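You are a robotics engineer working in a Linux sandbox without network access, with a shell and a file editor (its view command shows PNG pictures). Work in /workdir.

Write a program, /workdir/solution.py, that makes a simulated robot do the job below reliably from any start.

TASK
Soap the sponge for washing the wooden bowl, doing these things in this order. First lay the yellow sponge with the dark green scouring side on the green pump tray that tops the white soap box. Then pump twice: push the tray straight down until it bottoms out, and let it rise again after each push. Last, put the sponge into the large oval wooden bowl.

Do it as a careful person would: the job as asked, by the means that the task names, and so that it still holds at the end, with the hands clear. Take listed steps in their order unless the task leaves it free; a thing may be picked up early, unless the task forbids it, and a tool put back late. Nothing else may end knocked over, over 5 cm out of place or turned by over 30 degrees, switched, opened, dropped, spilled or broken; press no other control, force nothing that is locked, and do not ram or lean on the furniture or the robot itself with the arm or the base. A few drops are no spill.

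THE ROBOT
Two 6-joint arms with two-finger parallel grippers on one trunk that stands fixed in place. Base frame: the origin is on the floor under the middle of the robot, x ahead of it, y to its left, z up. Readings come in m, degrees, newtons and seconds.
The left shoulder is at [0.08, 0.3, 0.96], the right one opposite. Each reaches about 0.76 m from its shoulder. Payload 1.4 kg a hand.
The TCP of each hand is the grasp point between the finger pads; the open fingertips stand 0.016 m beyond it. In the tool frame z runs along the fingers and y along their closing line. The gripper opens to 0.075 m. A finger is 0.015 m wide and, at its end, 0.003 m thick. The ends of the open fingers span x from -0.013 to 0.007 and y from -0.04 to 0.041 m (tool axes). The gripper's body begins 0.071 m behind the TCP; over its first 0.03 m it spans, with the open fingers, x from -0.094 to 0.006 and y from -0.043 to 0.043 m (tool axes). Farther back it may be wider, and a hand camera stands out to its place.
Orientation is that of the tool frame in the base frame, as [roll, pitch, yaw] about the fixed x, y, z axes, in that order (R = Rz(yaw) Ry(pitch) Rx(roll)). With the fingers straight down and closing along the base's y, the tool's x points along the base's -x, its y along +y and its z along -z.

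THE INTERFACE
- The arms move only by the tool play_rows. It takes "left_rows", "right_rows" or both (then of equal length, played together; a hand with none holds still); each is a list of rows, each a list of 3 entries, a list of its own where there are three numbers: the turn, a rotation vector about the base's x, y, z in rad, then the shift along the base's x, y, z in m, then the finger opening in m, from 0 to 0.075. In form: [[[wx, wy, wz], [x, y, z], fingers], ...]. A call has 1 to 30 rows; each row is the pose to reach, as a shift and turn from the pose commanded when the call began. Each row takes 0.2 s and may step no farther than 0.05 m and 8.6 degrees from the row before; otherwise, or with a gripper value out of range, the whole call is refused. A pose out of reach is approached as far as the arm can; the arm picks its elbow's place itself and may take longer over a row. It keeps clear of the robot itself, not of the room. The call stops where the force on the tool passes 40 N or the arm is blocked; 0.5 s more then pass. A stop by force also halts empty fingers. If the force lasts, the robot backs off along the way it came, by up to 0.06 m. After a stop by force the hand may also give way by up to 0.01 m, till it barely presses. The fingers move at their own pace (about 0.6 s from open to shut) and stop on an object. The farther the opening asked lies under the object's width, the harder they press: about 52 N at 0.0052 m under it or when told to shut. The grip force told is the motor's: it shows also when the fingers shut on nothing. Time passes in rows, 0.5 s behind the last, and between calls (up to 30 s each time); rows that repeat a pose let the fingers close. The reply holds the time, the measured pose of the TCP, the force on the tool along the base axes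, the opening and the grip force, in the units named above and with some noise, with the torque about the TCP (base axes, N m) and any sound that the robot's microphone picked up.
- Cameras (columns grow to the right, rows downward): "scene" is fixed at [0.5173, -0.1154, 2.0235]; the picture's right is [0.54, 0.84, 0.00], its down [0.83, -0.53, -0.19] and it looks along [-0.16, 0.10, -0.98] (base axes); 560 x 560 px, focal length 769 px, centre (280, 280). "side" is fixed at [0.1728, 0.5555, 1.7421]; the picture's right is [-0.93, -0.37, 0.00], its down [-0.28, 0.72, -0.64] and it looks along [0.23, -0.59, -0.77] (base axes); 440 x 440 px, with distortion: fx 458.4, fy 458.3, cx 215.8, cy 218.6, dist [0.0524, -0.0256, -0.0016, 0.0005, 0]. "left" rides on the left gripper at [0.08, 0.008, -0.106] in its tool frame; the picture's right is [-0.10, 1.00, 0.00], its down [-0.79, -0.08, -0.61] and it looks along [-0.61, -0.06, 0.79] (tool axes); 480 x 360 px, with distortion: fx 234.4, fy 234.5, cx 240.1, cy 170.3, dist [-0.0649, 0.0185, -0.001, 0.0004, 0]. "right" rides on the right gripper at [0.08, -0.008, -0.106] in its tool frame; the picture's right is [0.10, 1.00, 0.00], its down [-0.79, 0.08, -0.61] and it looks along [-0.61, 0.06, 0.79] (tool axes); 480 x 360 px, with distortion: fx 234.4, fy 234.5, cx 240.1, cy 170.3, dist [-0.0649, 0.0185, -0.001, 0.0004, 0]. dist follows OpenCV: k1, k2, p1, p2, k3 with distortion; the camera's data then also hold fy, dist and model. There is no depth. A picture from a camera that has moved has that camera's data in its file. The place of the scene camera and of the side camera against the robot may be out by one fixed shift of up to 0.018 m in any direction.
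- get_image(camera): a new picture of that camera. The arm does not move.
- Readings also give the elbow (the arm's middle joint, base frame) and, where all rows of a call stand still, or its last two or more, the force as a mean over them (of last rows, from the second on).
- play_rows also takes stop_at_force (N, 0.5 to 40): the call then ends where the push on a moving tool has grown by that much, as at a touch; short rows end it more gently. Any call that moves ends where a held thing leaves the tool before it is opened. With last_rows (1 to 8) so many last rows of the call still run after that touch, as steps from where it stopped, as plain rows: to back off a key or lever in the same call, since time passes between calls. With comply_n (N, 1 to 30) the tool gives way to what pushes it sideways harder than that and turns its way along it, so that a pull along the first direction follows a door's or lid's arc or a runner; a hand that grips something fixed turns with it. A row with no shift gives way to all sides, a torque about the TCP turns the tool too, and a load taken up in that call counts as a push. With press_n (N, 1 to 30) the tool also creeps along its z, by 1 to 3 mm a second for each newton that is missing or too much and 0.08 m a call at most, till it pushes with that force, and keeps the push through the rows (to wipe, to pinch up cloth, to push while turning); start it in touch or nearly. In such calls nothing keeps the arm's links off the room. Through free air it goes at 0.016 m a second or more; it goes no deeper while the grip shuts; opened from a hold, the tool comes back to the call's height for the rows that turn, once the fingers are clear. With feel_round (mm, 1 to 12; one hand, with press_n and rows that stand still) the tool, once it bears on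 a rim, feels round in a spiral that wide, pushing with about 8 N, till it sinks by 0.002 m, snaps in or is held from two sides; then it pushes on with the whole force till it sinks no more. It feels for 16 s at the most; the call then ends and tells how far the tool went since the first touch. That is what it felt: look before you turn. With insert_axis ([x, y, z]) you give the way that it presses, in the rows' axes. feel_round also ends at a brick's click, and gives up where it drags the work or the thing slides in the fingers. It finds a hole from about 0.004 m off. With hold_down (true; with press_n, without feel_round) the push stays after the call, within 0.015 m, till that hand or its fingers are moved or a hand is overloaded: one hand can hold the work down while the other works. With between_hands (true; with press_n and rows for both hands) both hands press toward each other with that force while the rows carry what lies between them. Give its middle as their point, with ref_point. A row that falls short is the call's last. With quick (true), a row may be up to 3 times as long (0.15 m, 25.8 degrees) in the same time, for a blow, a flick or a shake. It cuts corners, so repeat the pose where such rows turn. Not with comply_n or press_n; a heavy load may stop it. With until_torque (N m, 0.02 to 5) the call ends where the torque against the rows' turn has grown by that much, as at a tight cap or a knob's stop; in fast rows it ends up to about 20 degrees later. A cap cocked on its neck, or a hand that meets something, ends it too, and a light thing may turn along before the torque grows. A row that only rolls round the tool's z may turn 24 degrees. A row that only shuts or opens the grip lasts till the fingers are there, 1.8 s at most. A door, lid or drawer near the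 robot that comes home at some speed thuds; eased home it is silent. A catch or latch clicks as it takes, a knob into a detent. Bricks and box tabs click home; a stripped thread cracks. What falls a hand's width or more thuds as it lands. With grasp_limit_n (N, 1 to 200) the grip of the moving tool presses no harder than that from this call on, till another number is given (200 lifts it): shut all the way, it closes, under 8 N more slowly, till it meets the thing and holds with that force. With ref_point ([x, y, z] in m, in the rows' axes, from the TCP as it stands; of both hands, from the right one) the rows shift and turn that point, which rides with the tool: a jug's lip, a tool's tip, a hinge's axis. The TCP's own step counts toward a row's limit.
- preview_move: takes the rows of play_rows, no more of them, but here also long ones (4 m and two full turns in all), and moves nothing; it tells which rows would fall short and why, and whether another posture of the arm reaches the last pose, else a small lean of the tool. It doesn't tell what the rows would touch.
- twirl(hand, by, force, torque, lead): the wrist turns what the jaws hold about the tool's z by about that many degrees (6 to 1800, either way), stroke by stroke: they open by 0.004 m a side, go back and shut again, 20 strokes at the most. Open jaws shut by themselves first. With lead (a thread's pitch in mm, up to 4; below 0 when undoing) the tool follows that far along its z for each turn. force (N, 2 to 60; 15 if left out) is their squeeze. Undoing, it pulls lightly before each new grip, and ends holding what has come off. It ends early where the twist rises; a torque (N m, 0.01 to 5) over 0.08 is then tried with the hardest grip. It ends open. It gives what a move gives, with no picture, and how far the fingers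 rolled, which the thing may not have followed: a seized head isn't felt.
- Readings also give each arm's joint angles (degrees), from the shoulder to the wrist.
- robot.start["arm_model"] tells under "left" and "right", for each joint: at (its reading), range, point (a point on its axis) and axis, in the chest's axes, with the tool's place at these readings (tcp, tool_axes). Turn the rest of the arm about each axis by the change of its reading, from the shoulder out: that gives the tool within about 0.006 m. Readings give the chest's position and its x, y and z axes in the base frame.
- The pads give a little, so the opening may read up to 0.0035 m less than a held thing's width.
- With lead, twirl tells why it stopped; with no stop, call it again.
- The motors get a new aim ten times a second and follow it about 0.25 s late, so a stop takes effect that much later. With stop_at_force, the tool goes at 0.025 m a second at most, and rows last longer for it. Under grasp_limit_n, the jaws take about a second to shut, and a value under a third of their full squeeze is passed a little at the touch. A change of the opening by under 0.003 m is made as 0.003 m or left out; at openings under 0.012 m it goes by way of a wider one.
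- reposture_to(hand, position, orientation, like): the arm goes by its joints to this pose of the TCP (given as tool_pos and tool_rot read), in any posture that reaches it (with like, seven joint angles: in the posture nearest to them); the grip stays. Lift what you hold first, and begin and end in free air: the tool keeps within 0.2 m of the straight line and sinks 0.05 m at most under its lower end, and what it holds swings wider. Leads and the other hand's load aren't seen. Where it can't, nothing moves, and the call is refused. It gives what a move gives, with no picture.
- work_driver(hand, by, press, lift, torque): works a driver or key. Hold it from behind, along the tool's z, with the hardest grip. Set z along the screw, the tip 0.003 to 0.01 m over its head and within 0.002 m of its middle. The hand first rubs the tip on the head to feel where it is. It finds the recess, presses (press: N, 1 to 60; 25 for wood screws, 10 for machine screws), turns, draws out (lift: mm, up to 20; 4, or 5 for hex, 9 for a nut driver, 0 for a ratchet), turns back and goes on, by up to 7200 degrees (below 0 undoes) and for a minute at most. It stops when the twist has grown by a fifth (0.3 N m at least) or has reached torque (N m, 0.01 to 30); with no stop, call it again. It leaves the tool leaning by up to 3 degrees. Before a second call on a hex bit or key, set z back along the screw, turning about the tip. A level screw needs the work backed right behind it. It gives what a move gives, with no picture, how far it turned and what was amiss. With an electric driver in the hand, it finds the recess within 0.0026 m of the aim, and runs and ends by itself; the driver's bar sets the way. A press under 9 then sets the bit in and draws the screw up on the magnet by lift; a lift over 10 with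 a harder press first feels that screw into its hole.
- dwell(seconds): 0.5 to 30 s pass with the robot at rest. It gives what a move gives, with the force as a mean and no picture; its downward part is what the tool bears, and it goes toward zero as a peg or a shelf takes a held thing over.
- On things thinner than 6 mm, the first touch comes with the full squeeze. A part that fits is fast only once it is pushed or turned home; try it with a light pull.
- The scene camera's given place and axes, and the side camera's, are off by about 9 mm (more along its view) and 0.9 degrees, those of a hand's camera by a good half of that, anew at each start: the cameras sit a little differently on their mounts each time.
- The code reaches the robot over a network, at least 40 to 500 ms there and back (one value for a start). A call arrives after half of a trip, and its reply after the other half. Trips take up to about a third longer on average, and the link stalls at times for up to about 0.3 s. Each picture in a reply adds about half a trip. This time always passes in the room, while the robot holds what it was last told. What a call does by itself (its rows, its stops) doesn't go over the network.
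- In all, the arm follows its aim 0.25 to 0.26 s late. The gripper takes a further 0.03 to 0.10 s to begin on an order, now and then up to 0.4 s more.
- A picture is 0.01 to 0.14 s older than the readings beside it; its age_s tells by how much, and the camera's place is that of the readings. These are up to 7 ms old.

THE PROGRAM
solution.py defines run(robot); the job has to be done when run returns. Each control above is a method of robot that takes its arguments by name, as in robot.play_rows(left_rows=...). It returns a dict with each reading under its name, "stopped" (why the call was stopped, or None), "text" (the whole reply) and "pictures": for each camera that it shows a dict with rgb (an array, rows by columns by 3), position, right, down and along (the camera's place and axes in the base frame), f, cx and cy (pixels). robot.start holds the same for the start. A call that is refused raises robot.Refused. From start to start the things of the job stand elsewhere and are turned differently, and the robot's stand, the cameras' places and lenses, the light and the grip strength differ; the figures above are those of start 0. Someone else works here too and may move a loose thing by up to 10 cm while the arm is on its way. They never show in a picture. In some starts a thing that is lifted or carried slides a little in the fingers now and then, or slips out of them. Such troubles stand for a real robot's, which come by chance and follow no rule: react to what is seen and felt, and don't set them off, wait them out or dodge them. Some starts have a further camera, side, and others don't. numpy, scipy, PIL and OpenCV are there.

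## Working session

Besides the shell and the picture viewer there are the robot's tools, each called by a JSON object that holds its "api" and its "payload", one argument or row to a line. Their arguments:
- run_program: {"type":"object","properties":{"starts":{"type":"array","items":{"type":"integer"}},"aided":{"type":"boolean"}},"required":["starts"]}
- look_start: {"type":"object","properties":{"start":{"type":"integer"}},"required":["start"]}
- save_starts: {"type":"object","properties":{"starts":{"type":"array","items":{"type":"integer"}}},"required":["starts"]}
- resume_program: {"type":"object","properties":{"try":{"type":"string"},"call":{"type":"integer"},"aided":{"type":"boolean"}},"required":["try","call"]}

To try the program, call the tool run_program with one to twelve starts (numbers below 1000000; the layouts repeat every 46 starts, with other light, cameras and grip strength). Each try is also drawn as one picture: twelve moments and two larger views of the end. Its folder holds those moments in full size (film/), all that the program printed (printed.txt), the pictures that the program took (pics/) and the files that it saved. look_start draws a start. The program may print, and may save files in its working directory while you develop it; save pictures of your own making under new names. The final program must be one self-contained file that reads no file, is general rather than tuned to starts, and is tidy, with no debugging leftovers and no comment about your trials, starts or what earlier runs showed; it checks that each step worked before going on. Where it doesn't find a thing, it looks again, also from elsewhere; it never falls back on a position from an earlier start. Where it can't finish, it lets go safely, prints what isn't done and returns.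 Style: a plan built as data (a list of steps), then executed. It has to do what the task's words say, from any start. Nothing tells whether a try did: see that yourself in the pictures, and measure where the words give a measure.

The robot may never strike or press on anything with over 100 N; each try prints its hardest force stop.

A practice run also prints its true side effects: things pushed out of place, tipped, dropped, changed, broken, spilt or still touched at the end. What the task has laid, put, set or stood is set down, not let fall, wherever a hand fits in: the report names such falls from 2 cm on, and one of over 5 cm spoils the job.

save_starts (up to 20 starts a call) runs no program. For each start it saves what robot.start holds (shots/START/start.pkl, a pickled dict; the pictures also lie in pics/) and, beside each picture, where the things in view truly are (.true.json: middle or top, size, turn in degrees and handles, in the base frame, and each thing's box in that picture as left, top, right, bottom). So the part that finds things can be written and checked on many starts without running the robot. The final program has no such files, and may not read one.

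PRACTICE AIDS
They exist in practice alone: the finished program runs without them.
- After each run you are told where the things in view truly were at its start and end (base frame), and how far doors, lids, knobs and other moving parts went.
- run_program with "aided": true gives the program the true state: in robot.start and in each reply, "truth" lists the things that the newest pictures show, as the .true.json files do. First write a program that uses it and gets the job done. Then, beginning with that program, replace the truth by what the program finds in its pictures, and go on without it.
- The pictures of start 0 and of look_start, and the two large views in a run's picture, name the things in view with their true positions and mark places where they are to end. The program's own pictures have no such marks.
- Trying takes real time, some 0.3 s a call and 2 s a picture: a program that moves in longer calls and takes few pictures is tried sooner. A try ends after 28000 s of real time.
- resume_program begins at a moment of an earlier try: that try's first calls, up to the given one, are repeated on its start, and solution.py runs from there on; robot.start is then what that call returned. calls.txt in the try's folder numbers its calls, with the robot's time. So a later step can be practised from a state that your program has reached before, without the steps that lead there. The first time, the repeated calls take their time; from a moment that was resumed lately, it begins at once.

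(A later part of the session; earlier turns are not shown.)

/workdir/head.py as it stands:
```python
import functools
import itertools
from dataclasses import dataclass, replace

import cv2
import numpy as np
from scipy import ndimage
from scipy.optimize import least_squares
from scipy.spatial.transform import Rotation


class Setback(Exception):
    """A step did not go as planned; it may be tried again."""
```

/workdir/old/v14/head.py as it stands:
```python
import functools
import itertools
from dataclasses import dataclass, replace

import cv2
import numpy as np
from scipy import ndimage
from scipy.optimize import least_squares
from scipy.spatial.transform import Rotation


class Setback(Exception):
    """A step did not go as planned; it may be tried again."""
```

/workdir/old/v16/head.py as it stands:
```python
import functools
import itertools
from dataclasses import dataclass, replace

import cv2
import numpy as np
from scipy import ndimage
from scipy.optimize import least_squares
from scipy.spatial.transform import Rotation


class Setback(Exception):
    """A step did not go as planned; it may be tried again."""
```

{"api": "run_program", "payload": {
  "starts": [43,57,58,59,60,61,62,63,64,65,66,67],
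  "aided": true
}}

```text
start 43: the program ran to its end; ended at 201 s after 112 calls; force stops 0; side effects: none; picture: runs/022_start43/film.png
truly, at the start (base frame, m): sponge middle [0.451, -0.048, 0.926]; washing-up soap caddy middle [0.528, 0.143, 0.93], turned -138.0 degrees; soap caddy tray middle [0.528, 0.143, 0.954], slid to -0.0 (shut 0.0, open 0.008); wooden dough bowl middle [0.567, -0.275, 0.962], turned 165.0 degrees
truly, at the end (base frame, m): sponge middle [0.523, -0.289, 0.947]; washing-up soap caddy middle [0.528, 0.142, 0.93], turned -138.0 degrees; soap caddy tray middle [0.528, 0.142, 0.954], slid to -0.0 (shut 0.0, open 0.008); wooden dough bowl middle [0.567, -0.275, 0.962], turned 165.0 degrees
truly, parts that move: soap caddy tray slides from 0 (shut) to 8 (open) mm: -0 at the start, -0 to 8 on the way, -0 at the end; linen top drawer slides from 0 (shut) to 430 (open) mm: 0 at the start, 0 to 0 on the way, 0 at the end; linen middle drawer slides from 0 (shut) to 430 (open) mm: 0 at the start, 0 to 0 on the way, 0 at the end; kitchen tap lever turns from 0 (shut) to 48 (open) degrees: -0 at the start, -0 to -0 on the way, -0 at the end
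Done: the sponge is soaped and lies in the bowl.
tray peaks [8.0, 8.0, 2.3]

start 57: the program ran to its end; ended at 243 s after 106 calls; force stops 0; side effects: soap caddy was pushed out of place; picture: runs/022_start57/film.png
truly, at the start (base frame, m): sponge middle [0.449, 0.004, 0.926]; washing-up soap caddy middle [0.614, 0.227, 0.932], turned 9.0 degrees; soap caddy tray middle [0.614, 0.227, 0.956], slid to -0.0 (shut 0.0, open 0.008); wooden dough bowl middle [0.74, -0.166, 0.962], turned 168.0 degrees; sink cupboard right door middle [0.409, 0.401, 0.512], turned to 0.0 degrees (shut 0.0, open 105.0); linen top drawer middle [0.603, -0.056, 0.755], slid to 0.0 (shut 0.0, open 0.43)
truly, at the end (base frame, m): sponge middle [0.701, 0.37, 0.773]; washing-up soap caddy middle [0.666, 0.17, 0.93], turned 4.0 degrees; soap caddy tray middle [0.666, 0.17, 0.954], slid to -0.0 (shut 0.0, open 0.008); wooden dough bowl middle [0.74, -0.166, 0.962], turned 168.0 degrees
truly, parts that move: soap caddy tray slides from 0 (shut) to 8 (open) mm: -0 at the start, -0 to -0 on the way, -0 at the end; sink cupboard right door turns from 0 (shut) to 105 (open) degrees: 0 at the start, 0 to 0 on the way, 0 at the end; linen top drawer slides from 0 (shut) to 430 (open) mm: 0 at the start, 0 to 0 on the way, 0 at the end; kitchen tap lever turns from 0 (shut) to 48 (open) degrees: -0 at the start, -0 to -0 on the way, -0 at the end; splashback socket switch turns from -7 (shut) to 7 (open) degrees: -7 at the start, -7 to -7 on the way, -7 at the end
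lay the sponge on the tray: the sponge or the soap box has been moved
lay the sponge on the tray: the sponge is not to be seen where it was
lay the sponge on the tray: the sponge lies out of reach
lay the sponge on the tray: the sponge lies out of reach
lay the sponge on the tray: the sponge lies out of reach
lay the sponge on the tray: the sponge lies out of reach
lay the sponge on the tray: the sponge lies out of reach
Not done: lay the sponge on the tray; pump the first time; pump the second time; put the sponge into the bowl; take the hands clear
tray peaks []

start 58: the program ran to its end; ended at 266 s after 137 calls; force stops 0; side effects: none; picture: runs/022_start58/film.png
truly, at the start (base frame, m): sponge middle [0.573, -0.012, 0.926]; washing-up soap caddy middle [0.552, 0.157, 0.932], turned -77.0 degrees; soap caddy tray middle [0.552, 0.156, 0.955], slid to -0.0 (shut 0.0, open 0.008); wooden dough bowl middle [0.811, -0.234, 0.962], turned -78.0 degrees; linen top drawer middle [0.603, -0.106, 0.755], slid to 0.0 (shut 0.0, open 0.43); sink cupboard right door middle [0.409, 0.351, 0.512], turned to 0.0 degrees (shut 0.0, open 105.0)
truly, at the end (base frame, m): sponge middle [0.765, -0.218, 0.97]; washing-up soap caddy middle [0.552, 0.157, 0.932], turned -77.0 degrees; soap caddy tray middle [0.552, 0.156, 0.955], slid to -0.0 (shut 0.0, open 0.008); wooden dough bowl middle [0.81, -0.234, 0.962], turned -79.0 degrees
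truly, parts that move: soap caddy tray slides from 0 (shut) to 8 (open) mm: -0 at the start, -0 to 8 on the way, -0 at the end; linen top drawer slides from 0 (shut) to 430 (open) mm: 0 at the start, 0 to 0 on the way, 0 at the end; sink cupboard right door turns from 0 (shut) to 105 (open) degrees: 0 at the start, 0 to 0 on the way, 0 at the end; second splashback socket switch turns from -7 (shut) to 7 (open) degrees: 7 at the start, 7 to 7 on the way, 7 at the end; linen middle drawer slides from 0 (shut) to 430 (open) mm: 0 at the start, 0 to 0 on the way, 0 at the end; kitchen tap lever turns from 0 (shut) to 48 (open) degrees: -0 at the start, -0 to -0 on the way, -0 at the end; splashback socket switch turns from -7 (shut) to 7 (open) degrees: -7 at the start, -7 to -7 on the way, -7 at the end
Done: the sponge is soaped and lies in the bowl.
tray peaks [2.0, 8.0, 8.0, 2.8]

start 59: the program ran to its end; ended at 242 s after 135 calls; force stops 0; side effects: none; picture: runs/022_start59/film.png
truly, at the start (base frame, m): sponge middle [0.579, 0.028, 0.926]; washing-up soap caddy middle [0.56, 0.201, 0.93], turned 13.0 degrees; soap caddy tray middle [0.56, 0.201, 0.954], slid to -0.0 (shut 0.0, open 0.008); wooden dough bowl middle [0.732, -0.227, 0.962], turned 176.0 degrees; linen top drawer middle [0.553, -0.056, 0.755], slid to 0.0 (shut 0.0, open 0.43)
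truly, at the end (base frame, m): sponge middle [0.659, -0.229, 0.95]; washing-up soap caddy middle [0.56, 0.201, 0.93], turned 13.0 degrees; soap caddy tray middle [0.56, 0.201, 0.954], slid to -0.0 (shut 0.0, open 0.008); wooden dough bowl middle [0.732, -0.227, 0.962], turned 176.0 degrees
truly, parts that move: soap caddy tray slides from 0 (shut) to 8 (open) mm: -0 at the start, -0 to 8 on the way, -0 at the end; linen top drawer slides from 0 (shut) to 430 (open) mm: 0 at the start, 0 to 0 on the way, 0 at the end; splashback socket switch turns from -7 (shut) to 7 (open) degrees: -7 at the start, -7 to -7 on the way, -7 at the end; second splashback socket switch turns from -7 (shut) to 7 (open) degrees: 7 at the start, 7 to 7 on the way, 7 at the end; kitchen tap lever turns from 0 (shut) to 48 (open) degrees: -0 at the start, -0 to -0 on the way, -0 at the end; linen middle drawer slides from 0 (shut) to 430 (open) mm: 0 at the start, 0 to 0 on the way, 0 at the end
Done: the sponge is soaped and lies in the bowl.
tray peaks [8.0, 8.0, 2.9]

start 60: the program ran to its end; ended at 283 s after 135 calls; force stops 0; side effects: sponge was let fall 4 cm into its place; picture: runs/022_start60/film.png
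truly, at the start (base frame, m): sponge middle [0.467, -0.037, 0.926]; washing-up soap caddy middle [0.542, 0.137, 0.93], turned 46.0 degrees; soap caddy tray middle [0.542, 0.137, 0.954], slid to -0.0 (shut 0.0, open 0.008); wooden dough bowl middle [0.72, -0.164, 0.962], turned -8.0 degrees; linen top drawer middle [0.603, -0.106, 0.755], slid to 0.0 (shut 0.0, open 0.43); sink cupboard right door middle [0.409, 0.351, 0.512], turned to 0.0 degrees (shut 0.0, open 105.0)
truly, at the end (base frame, m): sponge middle [0.618, 0.029, 0.926]; washing-up soap caddy middle [0.542, 0.137, 0.93], turned 46.0 degrees; soap caddy tray middle [0.542, 0.137, 0.954], slid to -0.0 (shut 0.0, open 0.008); wooden dough bowl middle [0.72, -0.164, 0.962], turned -8.0 degrees
truly, parts that move: soap caddy tray slides from 0 (shut) to 8 (open) mm: -0 at the start, -0 to -0 on the way, -0 at the end; linen top drawer slides from 0 (shut) to 430 (open) mm: 0 at the start, 0 to 0 on the way, 0 at the end; sink cupboard right door turns from 0 (shut) to 105 (open) degrees: 0 at the start, 0 to 0 on the way, 0 at the end; linen middle drawer slides from 0 (shut) to 430 (open) mm: 0 at the start, 0 to 0 on the way, 0 at the end; kitchen tap lever turns from 0 (shut) to 48 (open) degrees: -0 at the start, -0 to -0 on the way, -0 at the end
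put the sponge into the bowl: the sponge is not to be seen where it was
put the sponge into the bowl: the sponge lies out of reach
put the sponge into the bowl: the sponge lies out of reach
put the sponge into the bowl: the sponge lies out of reach
put the sponge into the bowl: the sponge lies out of reach
put the sponge into the bowl: the sponge lies out of reach
put the sponge into the bowl: the sponge lies out of reach
put the sponge into the bowl: the sponge lies out of reach
Not done: put the sponge into the bowl; take the hands clear
tray peaks []

start 61: the program ran to its end; ended at 254 s after 142 calls; force stops 0; side effects: none; picture: runs/022_start61/film.png
truly, at the start (base frame, m): sponge middle [0.423, -0.058, 0.926]; washing-up soap caddy middle [0.479, 0.114, 0.93], turned -56.0 degrees; soap caddy tray middle [0.479, 0.114, 0.954], slid to -0.0 (shut 0.0, open 0.008); wooden dough bowl middle [0.786, -0.262, 0.962], turned 162.0 degrees; linen top drawer middle [0.603, -0.106, 0.755], slid to 0.0 (shut 0.0, open 0.43); sink cupboard right door middle [0.409, 0.351, 0.512], turned to 0.0 degrees (shut 0.0, open 105.0)
truly, at the end (base frame, m): sponge middle [0.731, -0.263, 0.969]; washing-up soap caddy middle [0.496, 0.044, 0.93], turned -55.0 degrees; soap caddy tray middle [0.496, 0.044, 0.954], slid to -0.0 (shut 0.0, open 0.008); wooden dough bowl middle [0.786, -0.262, 0.962], turned 162.0 degrees
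truly, parts that move: soap caddy tray slides from 0 (shut) to 8 (open) mm: -0 at the start, -0 to 8 on the way, -0 at the end; linen top drawer slides from 0 (shut) to 430 (open) mm: 0 at the start, 0 to 0 on the way, 0 at the end; sink cupboard right door turns from 0 (shut) to 105 (open) degrees: 0 at the start, 0 to 0 on the way, 0 at the end; linen middle drawer slides from 0 (shut) to 430 (open) mm: 0 at the start, 0 to 0 on the way, 0 at the end; second splashback socket switch turns from -7 (shut) to 7 (open) degrees: 7 at the start, 7 to 7 on the way, 7 at the end; splashback socket switch turns from -7 (shut) to 7 (open) degrees: -7 at the start, -7 to -7 on the way, -7 at the end
Done: the sponge is soaped and lies in the bowl.
tray peaks [8.0, 8.0, 1.9]

start 62: the program ran to its end; ended at 315 s after 153 calls; force stops 0; side effects: none; picture: runs/022_start62/film.png
truly, at the start (base frame, m): sponge middle [0.507, -0.066, 0.926]; washing-up soap caddy middle [0.536, 0.13, 0.93], turned 162.0 degrees; soap caddy tray middle [0.536, 0.13, 0.954], slid to -0.0 (shut 0.0, open 0.008); wooden dough bowl middle [0.801, -0.225, 0.962], turned -29.0 degrees; linen top drawer middle [0.703, -0.106, 0.755], slid to 0.0 (shut 0.0, open 0.43); sink cupboard right door middle [0.509, 0.351, 0.512], turned to 0.0 degrees (shut 0.0, open 105.0)
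truly, at the end (base frame, m): sponge middle [0.751, -0.207, 0.969]; washing-up soap caddy middle [0.604, 0.134, 0.93], turned 165.0 degrees; soap caddy tray middle [0.604, 0.134, 0.954], slid to -0.0 (shut 0.0, open 0.008); wooden dough bowl middle [0.801, -0.225, 0.962], turned -29.0 degrees
truly, parts that move: soap caddy tray slides from 0 (shut) to 8 (open) mm: -0 at the start, -0 to 8 on the way, -0 at the end; linen top drawer slides from 0 (shut) to 430 (open) mm: 0 at the start, 0 to 0 on the way, 0 at the end; sink cupboard right door turns from 0 (shut) to 105 (open) degrees: 0 at the start, 0 to 0 on the way, 0 at the end; second splashback socket switch turns from -7 (shut) to 7 (open) degrees: 7 at the start, 7 to 7 on the way, 7 at the end; splashback socket switch turns from -7 (shut) to 7 (open) degrees: -7 at the start, -7 to -7 on the way, -7 at the end
Done: the sponge is soaped and lies in the bowl.
tray peaks [8.0, 8.0, 2.8]

start 63: the program ran to its end; ended at 164 s after 105 calls; force stops 0; side effects: none; picture: runs/022_start63/film.png
truly, at the start (base frame, m): sponge middle [0.436, -0.111, 0.926]; washing-up soap caddy middle [0.451, 0.042, 0.93], turned 169.0 degrees; soap caddy tray middle [0.451, 0.042, 0.954], slid to -0.0 (shut 0.0, open 0.008); wooden dough bowl middle [0.702, -0.3, 0.962], turned 162.0 degrees; linen top drawer middle [0.603, -0.156, 0.755], slid to 0.0 (shut 0.0, open 0.43); sink cupboard right door middle [0.409, 0.301, 0.512], turned to 0.0 degrees (shut 0.0, open 105.0)
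truly, at the end (base frame, m): sponge middle [0.626, -0.307, 0.957]; washing-up soap caddy middle [0.451, 0.042, 0.93], turned 169.0 degrees; soap caddy tray middle [0.451, 0.042, 0.954], slid to -0.0 (shut 0.0, open 0.008); wooden dough bowl middle [0.696, -0.3, 0.962], turned 166.0 degrees
truly, parts that move: soap caddy tray slides from 0 (shut) to 8 (open) mm: -0 at the start, -0 to 8 on the way, -0 at the end; linen top drawer slides from 0 (shut) to 430 (open) mm: 0 at the start, 0 to 0 on the way, 0 at the end; sink cupboard right door turns from 0 (shut) to 105 (open) degrees: 0 at the start, 0 to 0 on the way, 0 at the end; second splashback socket switch turns from -7 (shut) to 7 (open) degrees: 7 at the start, 7 to 7 on the way, 7 at the end; splashback socket switch turns from -7 (shut) to 7 (open) degrees: -7 at the start, -7 to -7 on the way, -7 at the end
Done: the sponge is soaped and lies in the bowl.
tray peaks [8.0, 8.0, 2.2]

start 64: the program ran to its end; ended at 1424 s after 613 calls; force stops 0; side effects: none; picture: runs/022_start64/film.png
truly, at the start (base frame, m): sponge middle [0.467, 0.049, 0.926]; washing-up soap caddy middle [0.678, 0.175, 0.93], turned -166.0 degrees; soap caddy tray middle [0.678, 0.175, 0.954], slid to -0.0 (shut 0.0, open 0.008); wooden dough bowl middle [0.741, -0.126, 0.962], turned 0.0 degrees; linen top drawer middle [0.603, -0.006, 0.755], slid to 0.0 (shut 0.0, open 0.43); sink cupboard right door middle [0.409, 0.451, 0.512], turned to 0.0 degrees (shut 0.0, open 105.0)
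truly, at the end (base frame, m): sponge middle [0.481, 0.121, 0.926]; washing-up soap caddy middle [0.678, 0.175, 0.93], turned -166.0 degrees; soap caddy tray middle [0.678, 0.175, 0.954], slid to -0.0 (shut 0.0, open 0.008); wooden dough bowl middle [0.741, -0.126, 0.962], turned 0.0 degrees
truly, parts that move: soap caddy tray slides from 0 (shut) to 8 (open) mm: -0 at the start, -0 to -0 on the way, -0 at the end; linen top drawer slides from 0 (shut) to 430 (open) mm: 0 at the start, 0 to 0 on the way, 0 at the end; sink cupboard right door turns from 0 (shut) to 105 (open) degrees: 0 at the start, 0 to 0 on the way, 0 at the end; linen middle drawer slides from 0 (shut) to 430 (open) mm: 0 at the start, 0 to 0 on the way, 0 at the end
lay the sponge on the tray: no grasp on the sponge was found
lay the sponge on the tray: no grasp on the sponge was found
lay the sponge on the tray: no grasp on the sponge was found
lay the sponge on the tray: no grasp on the sponge was found
lay the sponge on the tray: no grasp on the sponge was found
lay the sponge on the tray: no grasp on the sponge was found
lay the sponge on the tray: no grasp on the sponge was found
lay the sponge on the tray: the sponge is not to be seen where it was
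Not done: lay the sponge on the tray; pump the first time; pump the second time; put the sponge into the bowl; take the hands clear
tray peaks []

start 65: the program ran to its end; ended at 238 s after 127 calls; force stops 0; side effects: none; picture: runs/022_start65/film.png
truly, at the start (base frame, m): sponge middle [0.419, -0.018, 0.926]; washing-up soap caddy middle [0.514, 0.163, 0.93], turned -178.0 degrees; soap caddy tray middle [0.514, 0.163, 0.954], slid to -0.0 (shut 0.0, open 0.008); wooden dough bowl middle [0.73, -0.272, 0.962], turned -174.0 degrees; linen top drawer middle [0.603, -0.106, 0.755], slid to 0.0 (shut 0.0, open 0.43); sink cupboard right door middle [0.409, 0.351, 0.512], turned to 0.0 degrees (shut 0.0, open 105.0)
truly, at the end (base frame, m): sponge middle [0.677, -0.267, 0.945]; washing-up soap caddy middle [0.514, 0.163, 0.93], turned -178.0 degrees; soap caddy tray middle [0.514, 0.163, 0.954], slid to -0.0 (shut 0.0, open 0.008); wooden dough bowl middle [0.73, -0.272, 0.962], turned -174.0 degrees
truly, parts that move: soap caddy tray slides from 0 (shut) to 8 (open) mm: -0 at the start, -0 to 8 on the way, -0 at the end; linen top drawer slides from 0 (shut) to 430 (open) mm: 0 at the start, 0 to 0 on the way, 0 at the end; sink cupboard right door turns from 0 (shut) to 105 (open) degrees: 0 at the start, 0 to 0 on the way, 0 at the end; second splashback socket switch turns from -7 (shut) to 7 (open) degrees: 7 at the start, 7 to 7 on the way, 7 at the end; splashback socket switch turns from -7 (shut) to 7 (open) degrees: -7 at the start, -7 to -7 on the way, -7 at the end
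Done: the sponge is soaped and lies in the bowl.
tray peaks [8.0, 8.0]

start 66: the program ran to its end; ended at 209 s after 103 calls; force stops 0; side effects: none; picture: runs/022_start66/film.png
truly, at the start (base frame, m): sponge middle [0.401, 0.126, 0.926]; washing-up soap caddy middle [0.556, 0.176, 0.93], turned -10.0 degrees; soap caddy tray middle [0.556, 0.176, 0.954], slid to -0.0 (shut 0.0, open 0.008); wooden dough bowl middle [0.597, -0.165, 0.962], turned -141.0 degrees; sink cupboard right door middle [0.409, 0.401, 0.512], turned to 0.0 degrees (shut 0.0, open 105.0); linen top drawer middle [0.603, -0.056, 0.755], slid to 0.0 (shut 0.0, open 0.43)
truly, at the end (base frame, m): sponge middle [0.537, -0.188, 0.95]; washing-up soap caddy middle [0.556, 0.176, 0.93], turned -10.0 degrees; soap caddy tray middle [0.556, 0.176, 0.954], slid to -0.0 (shut 0.0, open 0.008); wooden dough bowl middle [0.597, -0.165, 0.962], turned -141.0 degrees
truly, parts that move: soap caddy tray slides from 0 (shut) to 8 (open) mm: -0 at the start, -0 to 8 on the way, -0 at the end; sink cupboard right door turns from 0 (shut) to 105 (open) degrees: 0 at the start, 0 to 0 on the way, 0 at the end; linen top drawer slides from 0 (shut) to 430 (open) mm: 0 at the start, 0 to 0 on the way, 0 at the end; kitchen tap lever turns from 0 (shut) to 48 (open) degrees: -0 at the start, -0 to -0 on the way, -0 at the end
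Done: the sponge is soaped and lies in the bowl.
tray peaks [8.0, 8.0, 2.5]

start 67: the program ran to its end; ended at 170 s after 94 calls; force stops 0; side effects: none; picture: runs/022_start67/film.png
truly, at the start (base frame, m): sponge middle [0.368, -0.187, 0.926]; washing-up soap caddy middle [0.423, -0.01, 0.93], turned -10.0 degrees; soap caddy tray middle [0.423, -0.01, 0.954], slid to -0.0 (shut 0.0, open 0.008); wooden dough bowl middle [0.771, -0.331, 0.962], turned -57.0 degrees
truly, at the end (base frame, m): sponge middle [0.749, -0.304, 0.969]; washing-up soap caddy middle [0.423, -0.01, 0.93], turned -10.0 degrees; soap caddy tray middle [0.423, -0.01, 0.954], slid to -0.0 (shut 0.0, open 0.008); wooden dough bowl middle [0.771, -0.331, 0.962], turned -57.0 degrees
truly, parts that move: soap caddy tray slides from 0 (shut) to 8 (open) mm: -0 at the start, -0 to 8 on the way, -0 at the end; linen top drawer slides from 0 (shut) to 430 (open) mm: 0 at the start, 0 to 0 on the way, 0 at the end; splashback socket switch turns from -7 (shut) to 7 (open) degrees: -7 at the start, -7 to -7 on the way, -7 at the end; second splashback socket switch turns from -7 (shut) to 7 (open) degrees: 7 at the start, 7 to 7 on the way, 7 at the end
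Done: the sponge is soaped and lies in the bowl.
tray peaks [7.2, 8.0, 1.9]
```

```bash
cd /workdir && ls && wc -l k_*.py head.py devlog.py 2>/dev/null; ls runs | tail -30
```

```text
an1.py
bowlfit.py
bowltab.py
build.sh
chroma.py
closetest.py
cols.py
devlog.py
dump.py
ed.py
glancetest.py
head.py
k_aided.py
k_eyes.py
k_job.py
k_kin.py
k_move.py
k_plan.py
k_see.py
k_view.py
k_world.py
kin.py
lay.py
lib0.py
mont.py
moves.py
old
padcol.py
pics
pics.py
plantest.py
rect.py
replay.py
runs
seeshow.py
seetest.py
shape.py
shots
show.py
solution.py
start0
stats.py
study.py
study2.py
study3.py
summ.py
survrep.py
survtest.py
t.py
tail.py
tile.py
tipfit.py
tipref.pkl
tips.py
tiptest.py
tt.py
vanttest.py
view
   34 k_aided.py
  151 k_eyes.py
  346 k_job.py
   70 k_kin.py
  162 k_move.py
  199 k_plan.py
  242 k_see.py
  148 k_view.py
  180 k_world.py
   13 head.py
   65 devlog.py
 1610 total
017_start42
017_start43
017_start45
018_start35
018_start43
018_start47
018_start48
018_start49
018_start50
018_start51
018_start52
018_start53
018_start54
018_start55
018_start56
019_start43
020_start43
021_start43
022_start43
022_start57
022_start58
022_start59
022_start60
022_start61
022_start62
022_start63
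022_start64
022_start65
022_start66
022_start67
```

```bash
cd /workdir && cat k_job.py
```

```text
# ---------------------------------------------------------------- the job
PARKED = np.radians([0, -38, 110, 85, 0, 0])
LOOKOUTS = [([0.24, 0.21, 1.18], -25, 37), ([0.32, 0.15, 1.22], -20, 15), ([0.36, 0.27, 1.24], -5, 35)]
RELAY_COST = 7.0
BOTTOM_DEPTH = 0.026  # the tray's stroke, and as much again twice over for the give of the sponge


class Job:
    def __init__(self, robot):
        link, self.room = Link(robot), Room()
        self.arms = {hand: Arm(link, self.room, hand) for hand in HANDS}
        self.eyes = Eyes(link, self.arms, self.room)
        self.oriented = self.in_bowl = False
        self.strokes = 0

    @property
    def carrier(self):
        return next((arm for arm in self.arms.values() if arm.held is not None), None)

    def park(self, arm):
        if np.abs(arm.joints - PARKED).max() > 0.15:
            arm.go(PARKED)

    def travel(self, arm, tool, gap=None):
        self.park(self.arms[HANDS[arm.hand == "left"]])
        arm.go(self.room.joints_for(arm.hand, tool)[0], gap)

    def look_from(self, arm, near, points, reach, steep=0.6):
        self.travel(arm, vantage(self.room, arm.hand, near, arm.held, self.eyes.mount[arm.hand], points, reach, steep))

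    def rise(self, arm):
        tool = arm.tool
        if tool.pos[2] < WORKTOP + 0.09 and (self.room.bowl is None or bowl_reach(self.room.bowl.local(tool.pos)) > 1):
            arm.line(tool.shifted(UP * max(WORKTOP + 0.06 - tool.pos[2], 0.04)), 0.02)

    # -- handling the sponge
    def aim(self, arm, grasp):
        """Lead the open fingertips to either side of the sponge; tells whether it lies where the grasp was chosen for."""
        room, expected, drift = self.room, self.room.sponge, np.zeros(3)
        self.travel(arm, over(expected, grasp, HOVER), OPEN)
        for look in range(6):
            self.eyes.close_up("sponge", arm.hand)
            if np.linalg.norm(room.sponge.pos - expected.pos) > 0.035 or angle_between(room.sponge.rot, expected.rot) > 0.3:
                return False
            poised, across = over(room.sponge.shifted(drift), grasp, 0.036), room.sponge.rot[:, 1]
            if not (arm.reaches(poised) and arm.reaches(room.sponge @ grasp)):
                return False
            off = np.abs((arm.tool.pos - poised.pos) @ room.sponge.rot)
            print("  off", (off * 1000).round(), np.degrees(angle_between(arm.tool.rot, poised.rot)).round()) #DBG
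            if np.all(off < [0.01, 0.003 + 0.0005 * look, 0.01]) and angle_between(arm.tool.rot, poised.rot) < 0.06 + 0.015 * look:
                arm.move(over(room.sponge.shifted(drift), grasp, 0.02), 0.004)
                shift = self.eyes.glance("sponge", arm.hand)
                if shift is not None:
                    drift = across * (across @ shift)
                    poised = over(room.sponge.shifted(drift), grasp, 0.036)
                    print("  lateral %.1f" % (1000 * across @ (arm.tool.pos - poised.pos))) #DBG
                    if abs(across @ (arm.tool.pos - poised.pos)) < 0.003 + 0.0003 * look:
                        break
            arm.move(poised)
        room.sponge = room.sponge.shifted(drift)
        return True

    def pick(self, arm, grasp):
        """The sponge bulges when it is pinched, so it is lifted off before the full squeeze."""
        if not self.aim(arm, grasp):
            return False
        arm.move(self.room.sponge @ grasp, 0.003)
        arm.link.robot.before(arm, self.room.sponge @ grasp) #DBG
        arm.grip(TOUCH)
        held = arm.tool.inverted() @ self.room.sponge
        arm.link.robot.before(arm, self.room.sponge @ grasp) #DBG
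        arm.line(arm.tool.shifted(0.014 * UP))
        arm.grip(PINCH)
        if arm.holding() and arm["grip_force"] < 6:
            arm.link.robot.before(arm, self.room.sponge @ grasp) #DBG
            arm.grip(PINCH - 0.008)
        arm.held = Pose(held.pos * [1, 0, 1], held.rot)
        arm.link.robot.hold("gripped", arm) #DBG
        arm.check(None)
        lifted = arm.tool.shifted(0.03 * UP)
        if arm.line(lifted) and arm.holding():
            arm.line(lifted)
        arm.check(None)
        arm.link.robot.hold("lifted", arm) #DBG
        return True

    def lower(self, arm, seat):
        """The sponge stops just short of its seat, because the lightest push would work the pump."""
        grasp = arm.held.inverted()
        self.travel(arm, over(seat, grasp, 0.035))
        arm.sink((seat @ grasp).shifted(0.009 * UP), 0.005)

    def release(self, arm):
        arm.link.robot.hold("release", arm) #DBG
        arm.held = None
        arm.grip(OPEN)

    def leave(self, arm, seat):
        self.release(arm)
        self.room.sponge = seat
        tool = arm.tool
        for height in (0.035, HOVER):
            arm.line(tool.shifted(height * way_out(tool, seat)))
        self.eyes.close_up("sponge", arm.hand)

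    def set_down(self, arm, seat):
        self.lower(arm, seat)
        self.leave(arm, seat)

    def fetch(self, goal):
        """Take the sponge with a grasp that suits the goal's costs, by way of a place on the worktop if need be."""
        room = self.room
        for _ in range(6):
            if afloat(room.sponge, room.box):
                raise Setback("the sponge or the soap box has been moved")
            start = {hand: access(room, hand, room.sponge) + GRASP_COST for hand in HANDS}
            direct = {hand: start[hand] + goal[hand] for hand in HANDS}
            seats = worktop_seats(room)
            there = {hand: access(room, hand, seats) for hand in HANDS}
            onward = np.min([np.min(there[hand] + GRASP_COST + goal[hand], 1) for hand in HANDS], 0)
            relay = {hand: start[hand] + there[hand] + onward[:, None] + RELAY_COST for hand in HANDS}
            taker, helper = (min(HANDS, key=lambda hand: cost[hand].min(initial=np.inf)) for cost in (direct, relay))
            print("fetch", taker, direct[taker].min().round(1), np.degrees(np.arccos(-GRASPS.rot[direct[taker].argmin(), 2, 2])).round(), GRASPS.pos[direct[taker].argmin(), 0], "relay", helper, relay[helper].min(initial=np.inf).round(1)) #DBG
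            if relay[helper].min(initial=np.inf) < direct[taker].min():
                seat, grasp = np.unravel_index(relay[helper].argmin(), relay[helper].shape)
                if self.pick(self.arms[helper], GRASPS[grasp]):
                    self.set_down(self.arms[helper], seats[seat])
            elif np.isinf(direct[taker].min()):
                self.draw_nearer()
            elif self.pick(self.arms[taker], GRASPS[direct[taker].argmin()]):
                return self.arms[taker]
        raise Setback("no grasp on the sponge was found")

    def draw_nearer(self):
        """Hook the fingertips behind a sponge that no hand can take as it lies, and pull it over the worktop."""
        room = self.room
        cost, hand, hook, pull = min((sweep(room, hand, quarter) for hand in HANDS for quarter in range(4)), key=lambda option: option[0])
        print("sweep", cost, hand, pull, np.degrees(np.arccos(-(room.sponge @ hook).rot[2, 2]))) #DBG
        if np.isinf(cost):
            raise Setback("the sponge lies out of reach")
        arm, expected = self.arms[hand], room.sponge
        self.travel(arm, (expected @ hook).shifted(HOVER * UP + 0.5 * pull), SHUT)
        self.eyes.close_up("sponge", hand)
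        if np.linalg.norm(room.sponge.pos - expected.pos) < 0.035:
            tool = room.sponge @ hook
            arm.move(tool.shifted(0.026 * UP), 0.004)
            arm.move(tool, 0.003)
            arm.link.robot.get_image(camera=hand) #DBG
            arm.move(tool.shifted(pull), 0.01)
            arm.link.robot.get_image(camera=hand) #DBG
            room.sponge = room.sponge.shifted(0.9 * pull)
            arm.line(arm.tool.shifted(HOVER * UP))
            self.eyes.close_up("sponge", hand)

    def bowl_goal(self):
        return {hand: bowl_release(self.room, hand, HOLDS)[1][HOLD_OF] for hand in HANDS}

    # -- the steps
    def find_things(self):
        room, carrier = self.room, self.carrier
        missing = {"sponge", "box", "bowl"}
        for place, heading, tilt in LOOKOUTS:
            for arm in [carrier] if carrier else sorted(self.arms.values(), key=lambda a: -a.tool.pos[0]):
                side = SIDE[arm.hand]
                lookout = Pose(np.array(place) * [1, side, 1], tool_axes(np.radians(heading) * side, np.radians(tilt)))
                if carrier:
                    lookout.pos = np.array([max(place[0], room.front + 0.03), place[1] * side - 0.08, place[2] - 0.08])
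                self.rise(arm)
                arm.go(room.joints_for(arm.hand, lookout)[0], None if carrier else OPEN)
            missing &= self.eyes.survey(with_sponge=carrier is None)
            if not missing:
                self.oriented = True
                return
        raise Setback("not to be seen: the " + " and the ".join(sorted(missing)))

    def lay_on_tray(self):
        room = self.room
        seats, askew = tray_seats(room)
        goal = self.bowl_goal()
        onward = np.min([access(room, hand, seats) + GRASP_COST + goal[hand] for hand in HANDS], (0, 2))
        askew = askew + np.minimum(onward - min(onward.min(), 99), RELAY_COST)
        arm = self.carrier or self.fetch({hand: np.min(access(room, hand, seats) + askew[:, None], 0) for hand in HANDS})

        def best_seat():
            seats = tray_seats(room)[0]
            cost = access(room, arm.hand, seats, arm.held.inverted()[None], hover=0.02)[:, 0] + askew
            print("seat", cost.argmin(), cost.min().round(1)) #DBG
            if np.isinf(cost.min()):
                self.put_aside(arm)
                raise Setback("the tray cannot be reached with this grasp")
            return seats[cost.argmin()]

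        for look in range(3):
            self.look_from(arm, best_seat() @ arm.held.inverted(), room.box.carry(TRAY_FACE), 0.1)
            arm.link.robot.hold("vantage", arm) #DBG
            confirmed = self.eyes.close_up("box", arm.hand) < 0.015 and look > 0
            seat = best_seat()
            self.lower(arm, seat)
            if confirmed or self.eyes.glance("box", arm.hand) is not None:
                return self.leave(arm, seat)
            arm.check(arm.line(arm.tool.shifted(0.04 * UP)))

    def put_aside(self, arm):
        seats = worktop_seats(self.room)
        cost = access(self.room, arm.hand, seats, arm.held.inverted()[None])[:, 0]
        cost += 10 * np.linalg.norm(seats.pos - arm.tool.pos, axis=1)
        if np.isfinite(cost.min(initial=np.inf)):
            self.set_down(arm, seats[cost.argmin()])

    def pump(self):
        room = self.room
        if self.carrier or not room.sponge_on_tray():
            return self.lay_on_tray()
        self.strokes *= self.eyes.soaped
        expected = room.sponge
        _, hand, tool = min((press(room, hand, self.arms[hand].tool) for hand in HANDS), key=lambda option: option[0])
        arm = self.arms[hand]
        aside = 0.04 * UP + 0.015 * level_unit((tool @ self.eyes.mount[hand]).pos - tool.pos)
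        self.travel(arm, tool.shifted(aside), SHUT)
        self.eyes.close_up("sponge", hand)
        if not room.sponge_on_tray():
            raise Setback("the sponge or the soap box has been moved")
        tool = tool.shifted(room.sponge.pos - expected.pos)
        arm.move(tool.shifted(0.012 * UP), 0.003)
        arm.play(arm.reading[None], rest=2)
        idle = arm["wrist_force"][2]
        stopped = arm.line(tool.shifted(-0.032 * UP), 0.008, rest=3)
        for _ in range(8):
            depth, force = tool.pos[2] - arm.tool.pos[2], arm["wrist_force"][2] - idle
            print("  push %s tilt %.0f: %.1f mm %.1f N" % (hand, np.degrees(np.arccos(-tool.rot[2, 2])), depth * 1000, force), arm.link.robot.tray()) #DBG
            if stopped or depth > BOTTOM_DEPTH or (force > 10 and depth > 0.012):
                break
            stopped = arm.line(Pose(tool.pos * [1, 1, 0] + (arm.tool.pos[2] - 0.012) * UP, tool.rot), 0.006, rest=3)
        self.strokes += depth > 0.012
        arm.line(arm.tool.shifted(0.04 * UP))
        arm.move(tool.shifted(aside), 0.008)
        if self.eyes.close_up("sponge", hand) > 0.03:
            self.strokes -= depth > 0.012

    def near_rim(self, arm):
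        """The point of the bowl's rim that faces an arm, and the level direction from the arm to the bowl."""
        bowl = self.room.bowl
        out = level_unit(bowl.pos - arm_base(arm.hand))
        return bowl.pos - out / bowl_reach(out @ bowl.rot) + BOWL[2] * UP, out

    def leave_in_bowl(self, arm, away):
        """Let go, draw back, and feel with the fingers whether the sponge has come along; if so, put it back."""
        tool, held = arm.tool, arm.held
        self.room.sponge = tool @ held
        for attempt in range(1, 4):
            self.release(arm)
            arm.line(tool.shifted(0.01 * UP))
            arm.line(tool.shifted(away))
            arm.grip(PINCH)
            print("  left", away, arm["finger_gap"], arm["grip_force"]) #DBG
            if not arm.holding():
                return
            arm.held = held
            arm.set_on(tool.shifted(0.15 * attempt * away))
        raise Setback("the sponge does not come off the fingers")

    def put_in_bowl(self):
        room = self.room
        if not self.carrier and bowl_reach(room.bowl.local(room.sponge.pos)) < 0.9:
            self.in_bowl = True
            return
        arm = self.carrier or self.fetch(self.bowl_goal())
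        for look in range(3):
            rim, out = self.near_rim(arm)
            facing = Pose(rim - 0.12 * out, tool_axes(heading_of(out), np.radians(30)))
            self.look_from(arm, facing, room.bowl.carry(SHAPES["bowl"][::5]), 0.1)
            arm.link.robot.hold("vantage", arm) #DBG
            confirmed = self.eyes.close_up("bowl", arm.hand, *self.eyes.fixed) < 0.025 and look > 0
            tools, cost = bowl_release(room, arm.hand, arm.held[None], breed=60)
            print("bowl", cost.round(1), "drop %.0f" % (1000 * bowl_settling(room.bowl.inverted() @ tools[0] @ arm.held)[0]), np.degrees(room.joints_for(arm.hand, tools[0])[0]).round(), (tools[0] @ arm.held).pos, (tools[0] @ arm.held).rot[2]) #DBG
            if np.isinf(cost[0]):
                self.put_aside(arm)
                raise Setback("the bowl cannot be reached with this grasp")
            way_back, tool, away = arm.joints, tools[0], bowl_exit(room, arm.hand, tools[0])
            self.travel(arm, tool.shifted(0.4 * away))
            arm.set_on(tool.shifted(-0.005 * hangs(tool @ arm.held) * UP))
            if confirmed or self.eyes.bowl_has_stayed():
                break
        else:
            raise Setback("the bowl does not stay where it is")
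        self.leave_in_bowl(arm, away)
        arm.go(way_back)
        sideways = Pose(rim + 0.05 * UP, tool_axes(heading_of(out), 1.0, 0.0, np.pi / 2 * SIDE[arm.hand]))
        self.look_from(arm, sideways, room.sponge.carry(SHAPES["sponge"][::20]), 0.08, steep=0.95)
        self.in_bowl = self.eyes.sees_sponge_in_bowl(arm.hand)
        if not self.in_bowl:
            raise Setback("the sponge is not to be seen in the bowl")

    def clear_hands(self):
        for arm in sorted(self.arms.values(), key=lambda a: -a.tool.pos[0]):
            self.rise(arm)
            self.park(arm)

    def hands_clear(self):
        return all(np.abs(arm.joints - PARKED).max() <= 0.15 for arm in self.arms.values())

    # -- running the plan
    def carry_out(self, name, act, done):
        for _ in range(8):
            try:
                if not self.oriented:
                    self.find_things()
                if not done(self):
                    act(self)
            except Setback as setback:
                print(f"{name}: {setback}")
                self.oriented = False
            if self.oriented and done(self):
                return True
        return False

    def give_up(self):
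        """Set the sponge down if it is in a hand, and take the hands away."""
        for action in (lambda: self.carrier and self.put_aside(self.carrier), self.clear_hands):
            try:
                action()
            except Setback as setback:
                print(setback)


PLAN = [
    ("find the sponge, the soap box and the bowl", Job.find_things, lambda job: job.oriented),
    ("lay the sponge on the tray", Job.lay_on_tray, lambda job: not job.carrier and job.room.sponge_on_tray()),
    ("pump the first time", Job.pump, lambda job: job.strokes >= 1 and job.eyes.soaped),
    ("pump the second time", Job.pump, lambda job: job.strokes >= 2),
    ("put the sponge into the bowl", Job.put_in_bowl, lambda job: job.in_bowl),
    ("take the hands clear", Job.clear_hands, Job.hands_clear),
]


def run(robot):
    job = Job(robot)
    for number, step in enumerate(PLAN):
        robot.mark(step[0]) #DBG
        if not job.carry_out(*step):
            job.give_up()
            print("Not done: " + "; ".join(name for name, _, _ in PLAN[number:]))
            return
    print("Done: the sponge is soaped and lies in the bowl.")
```

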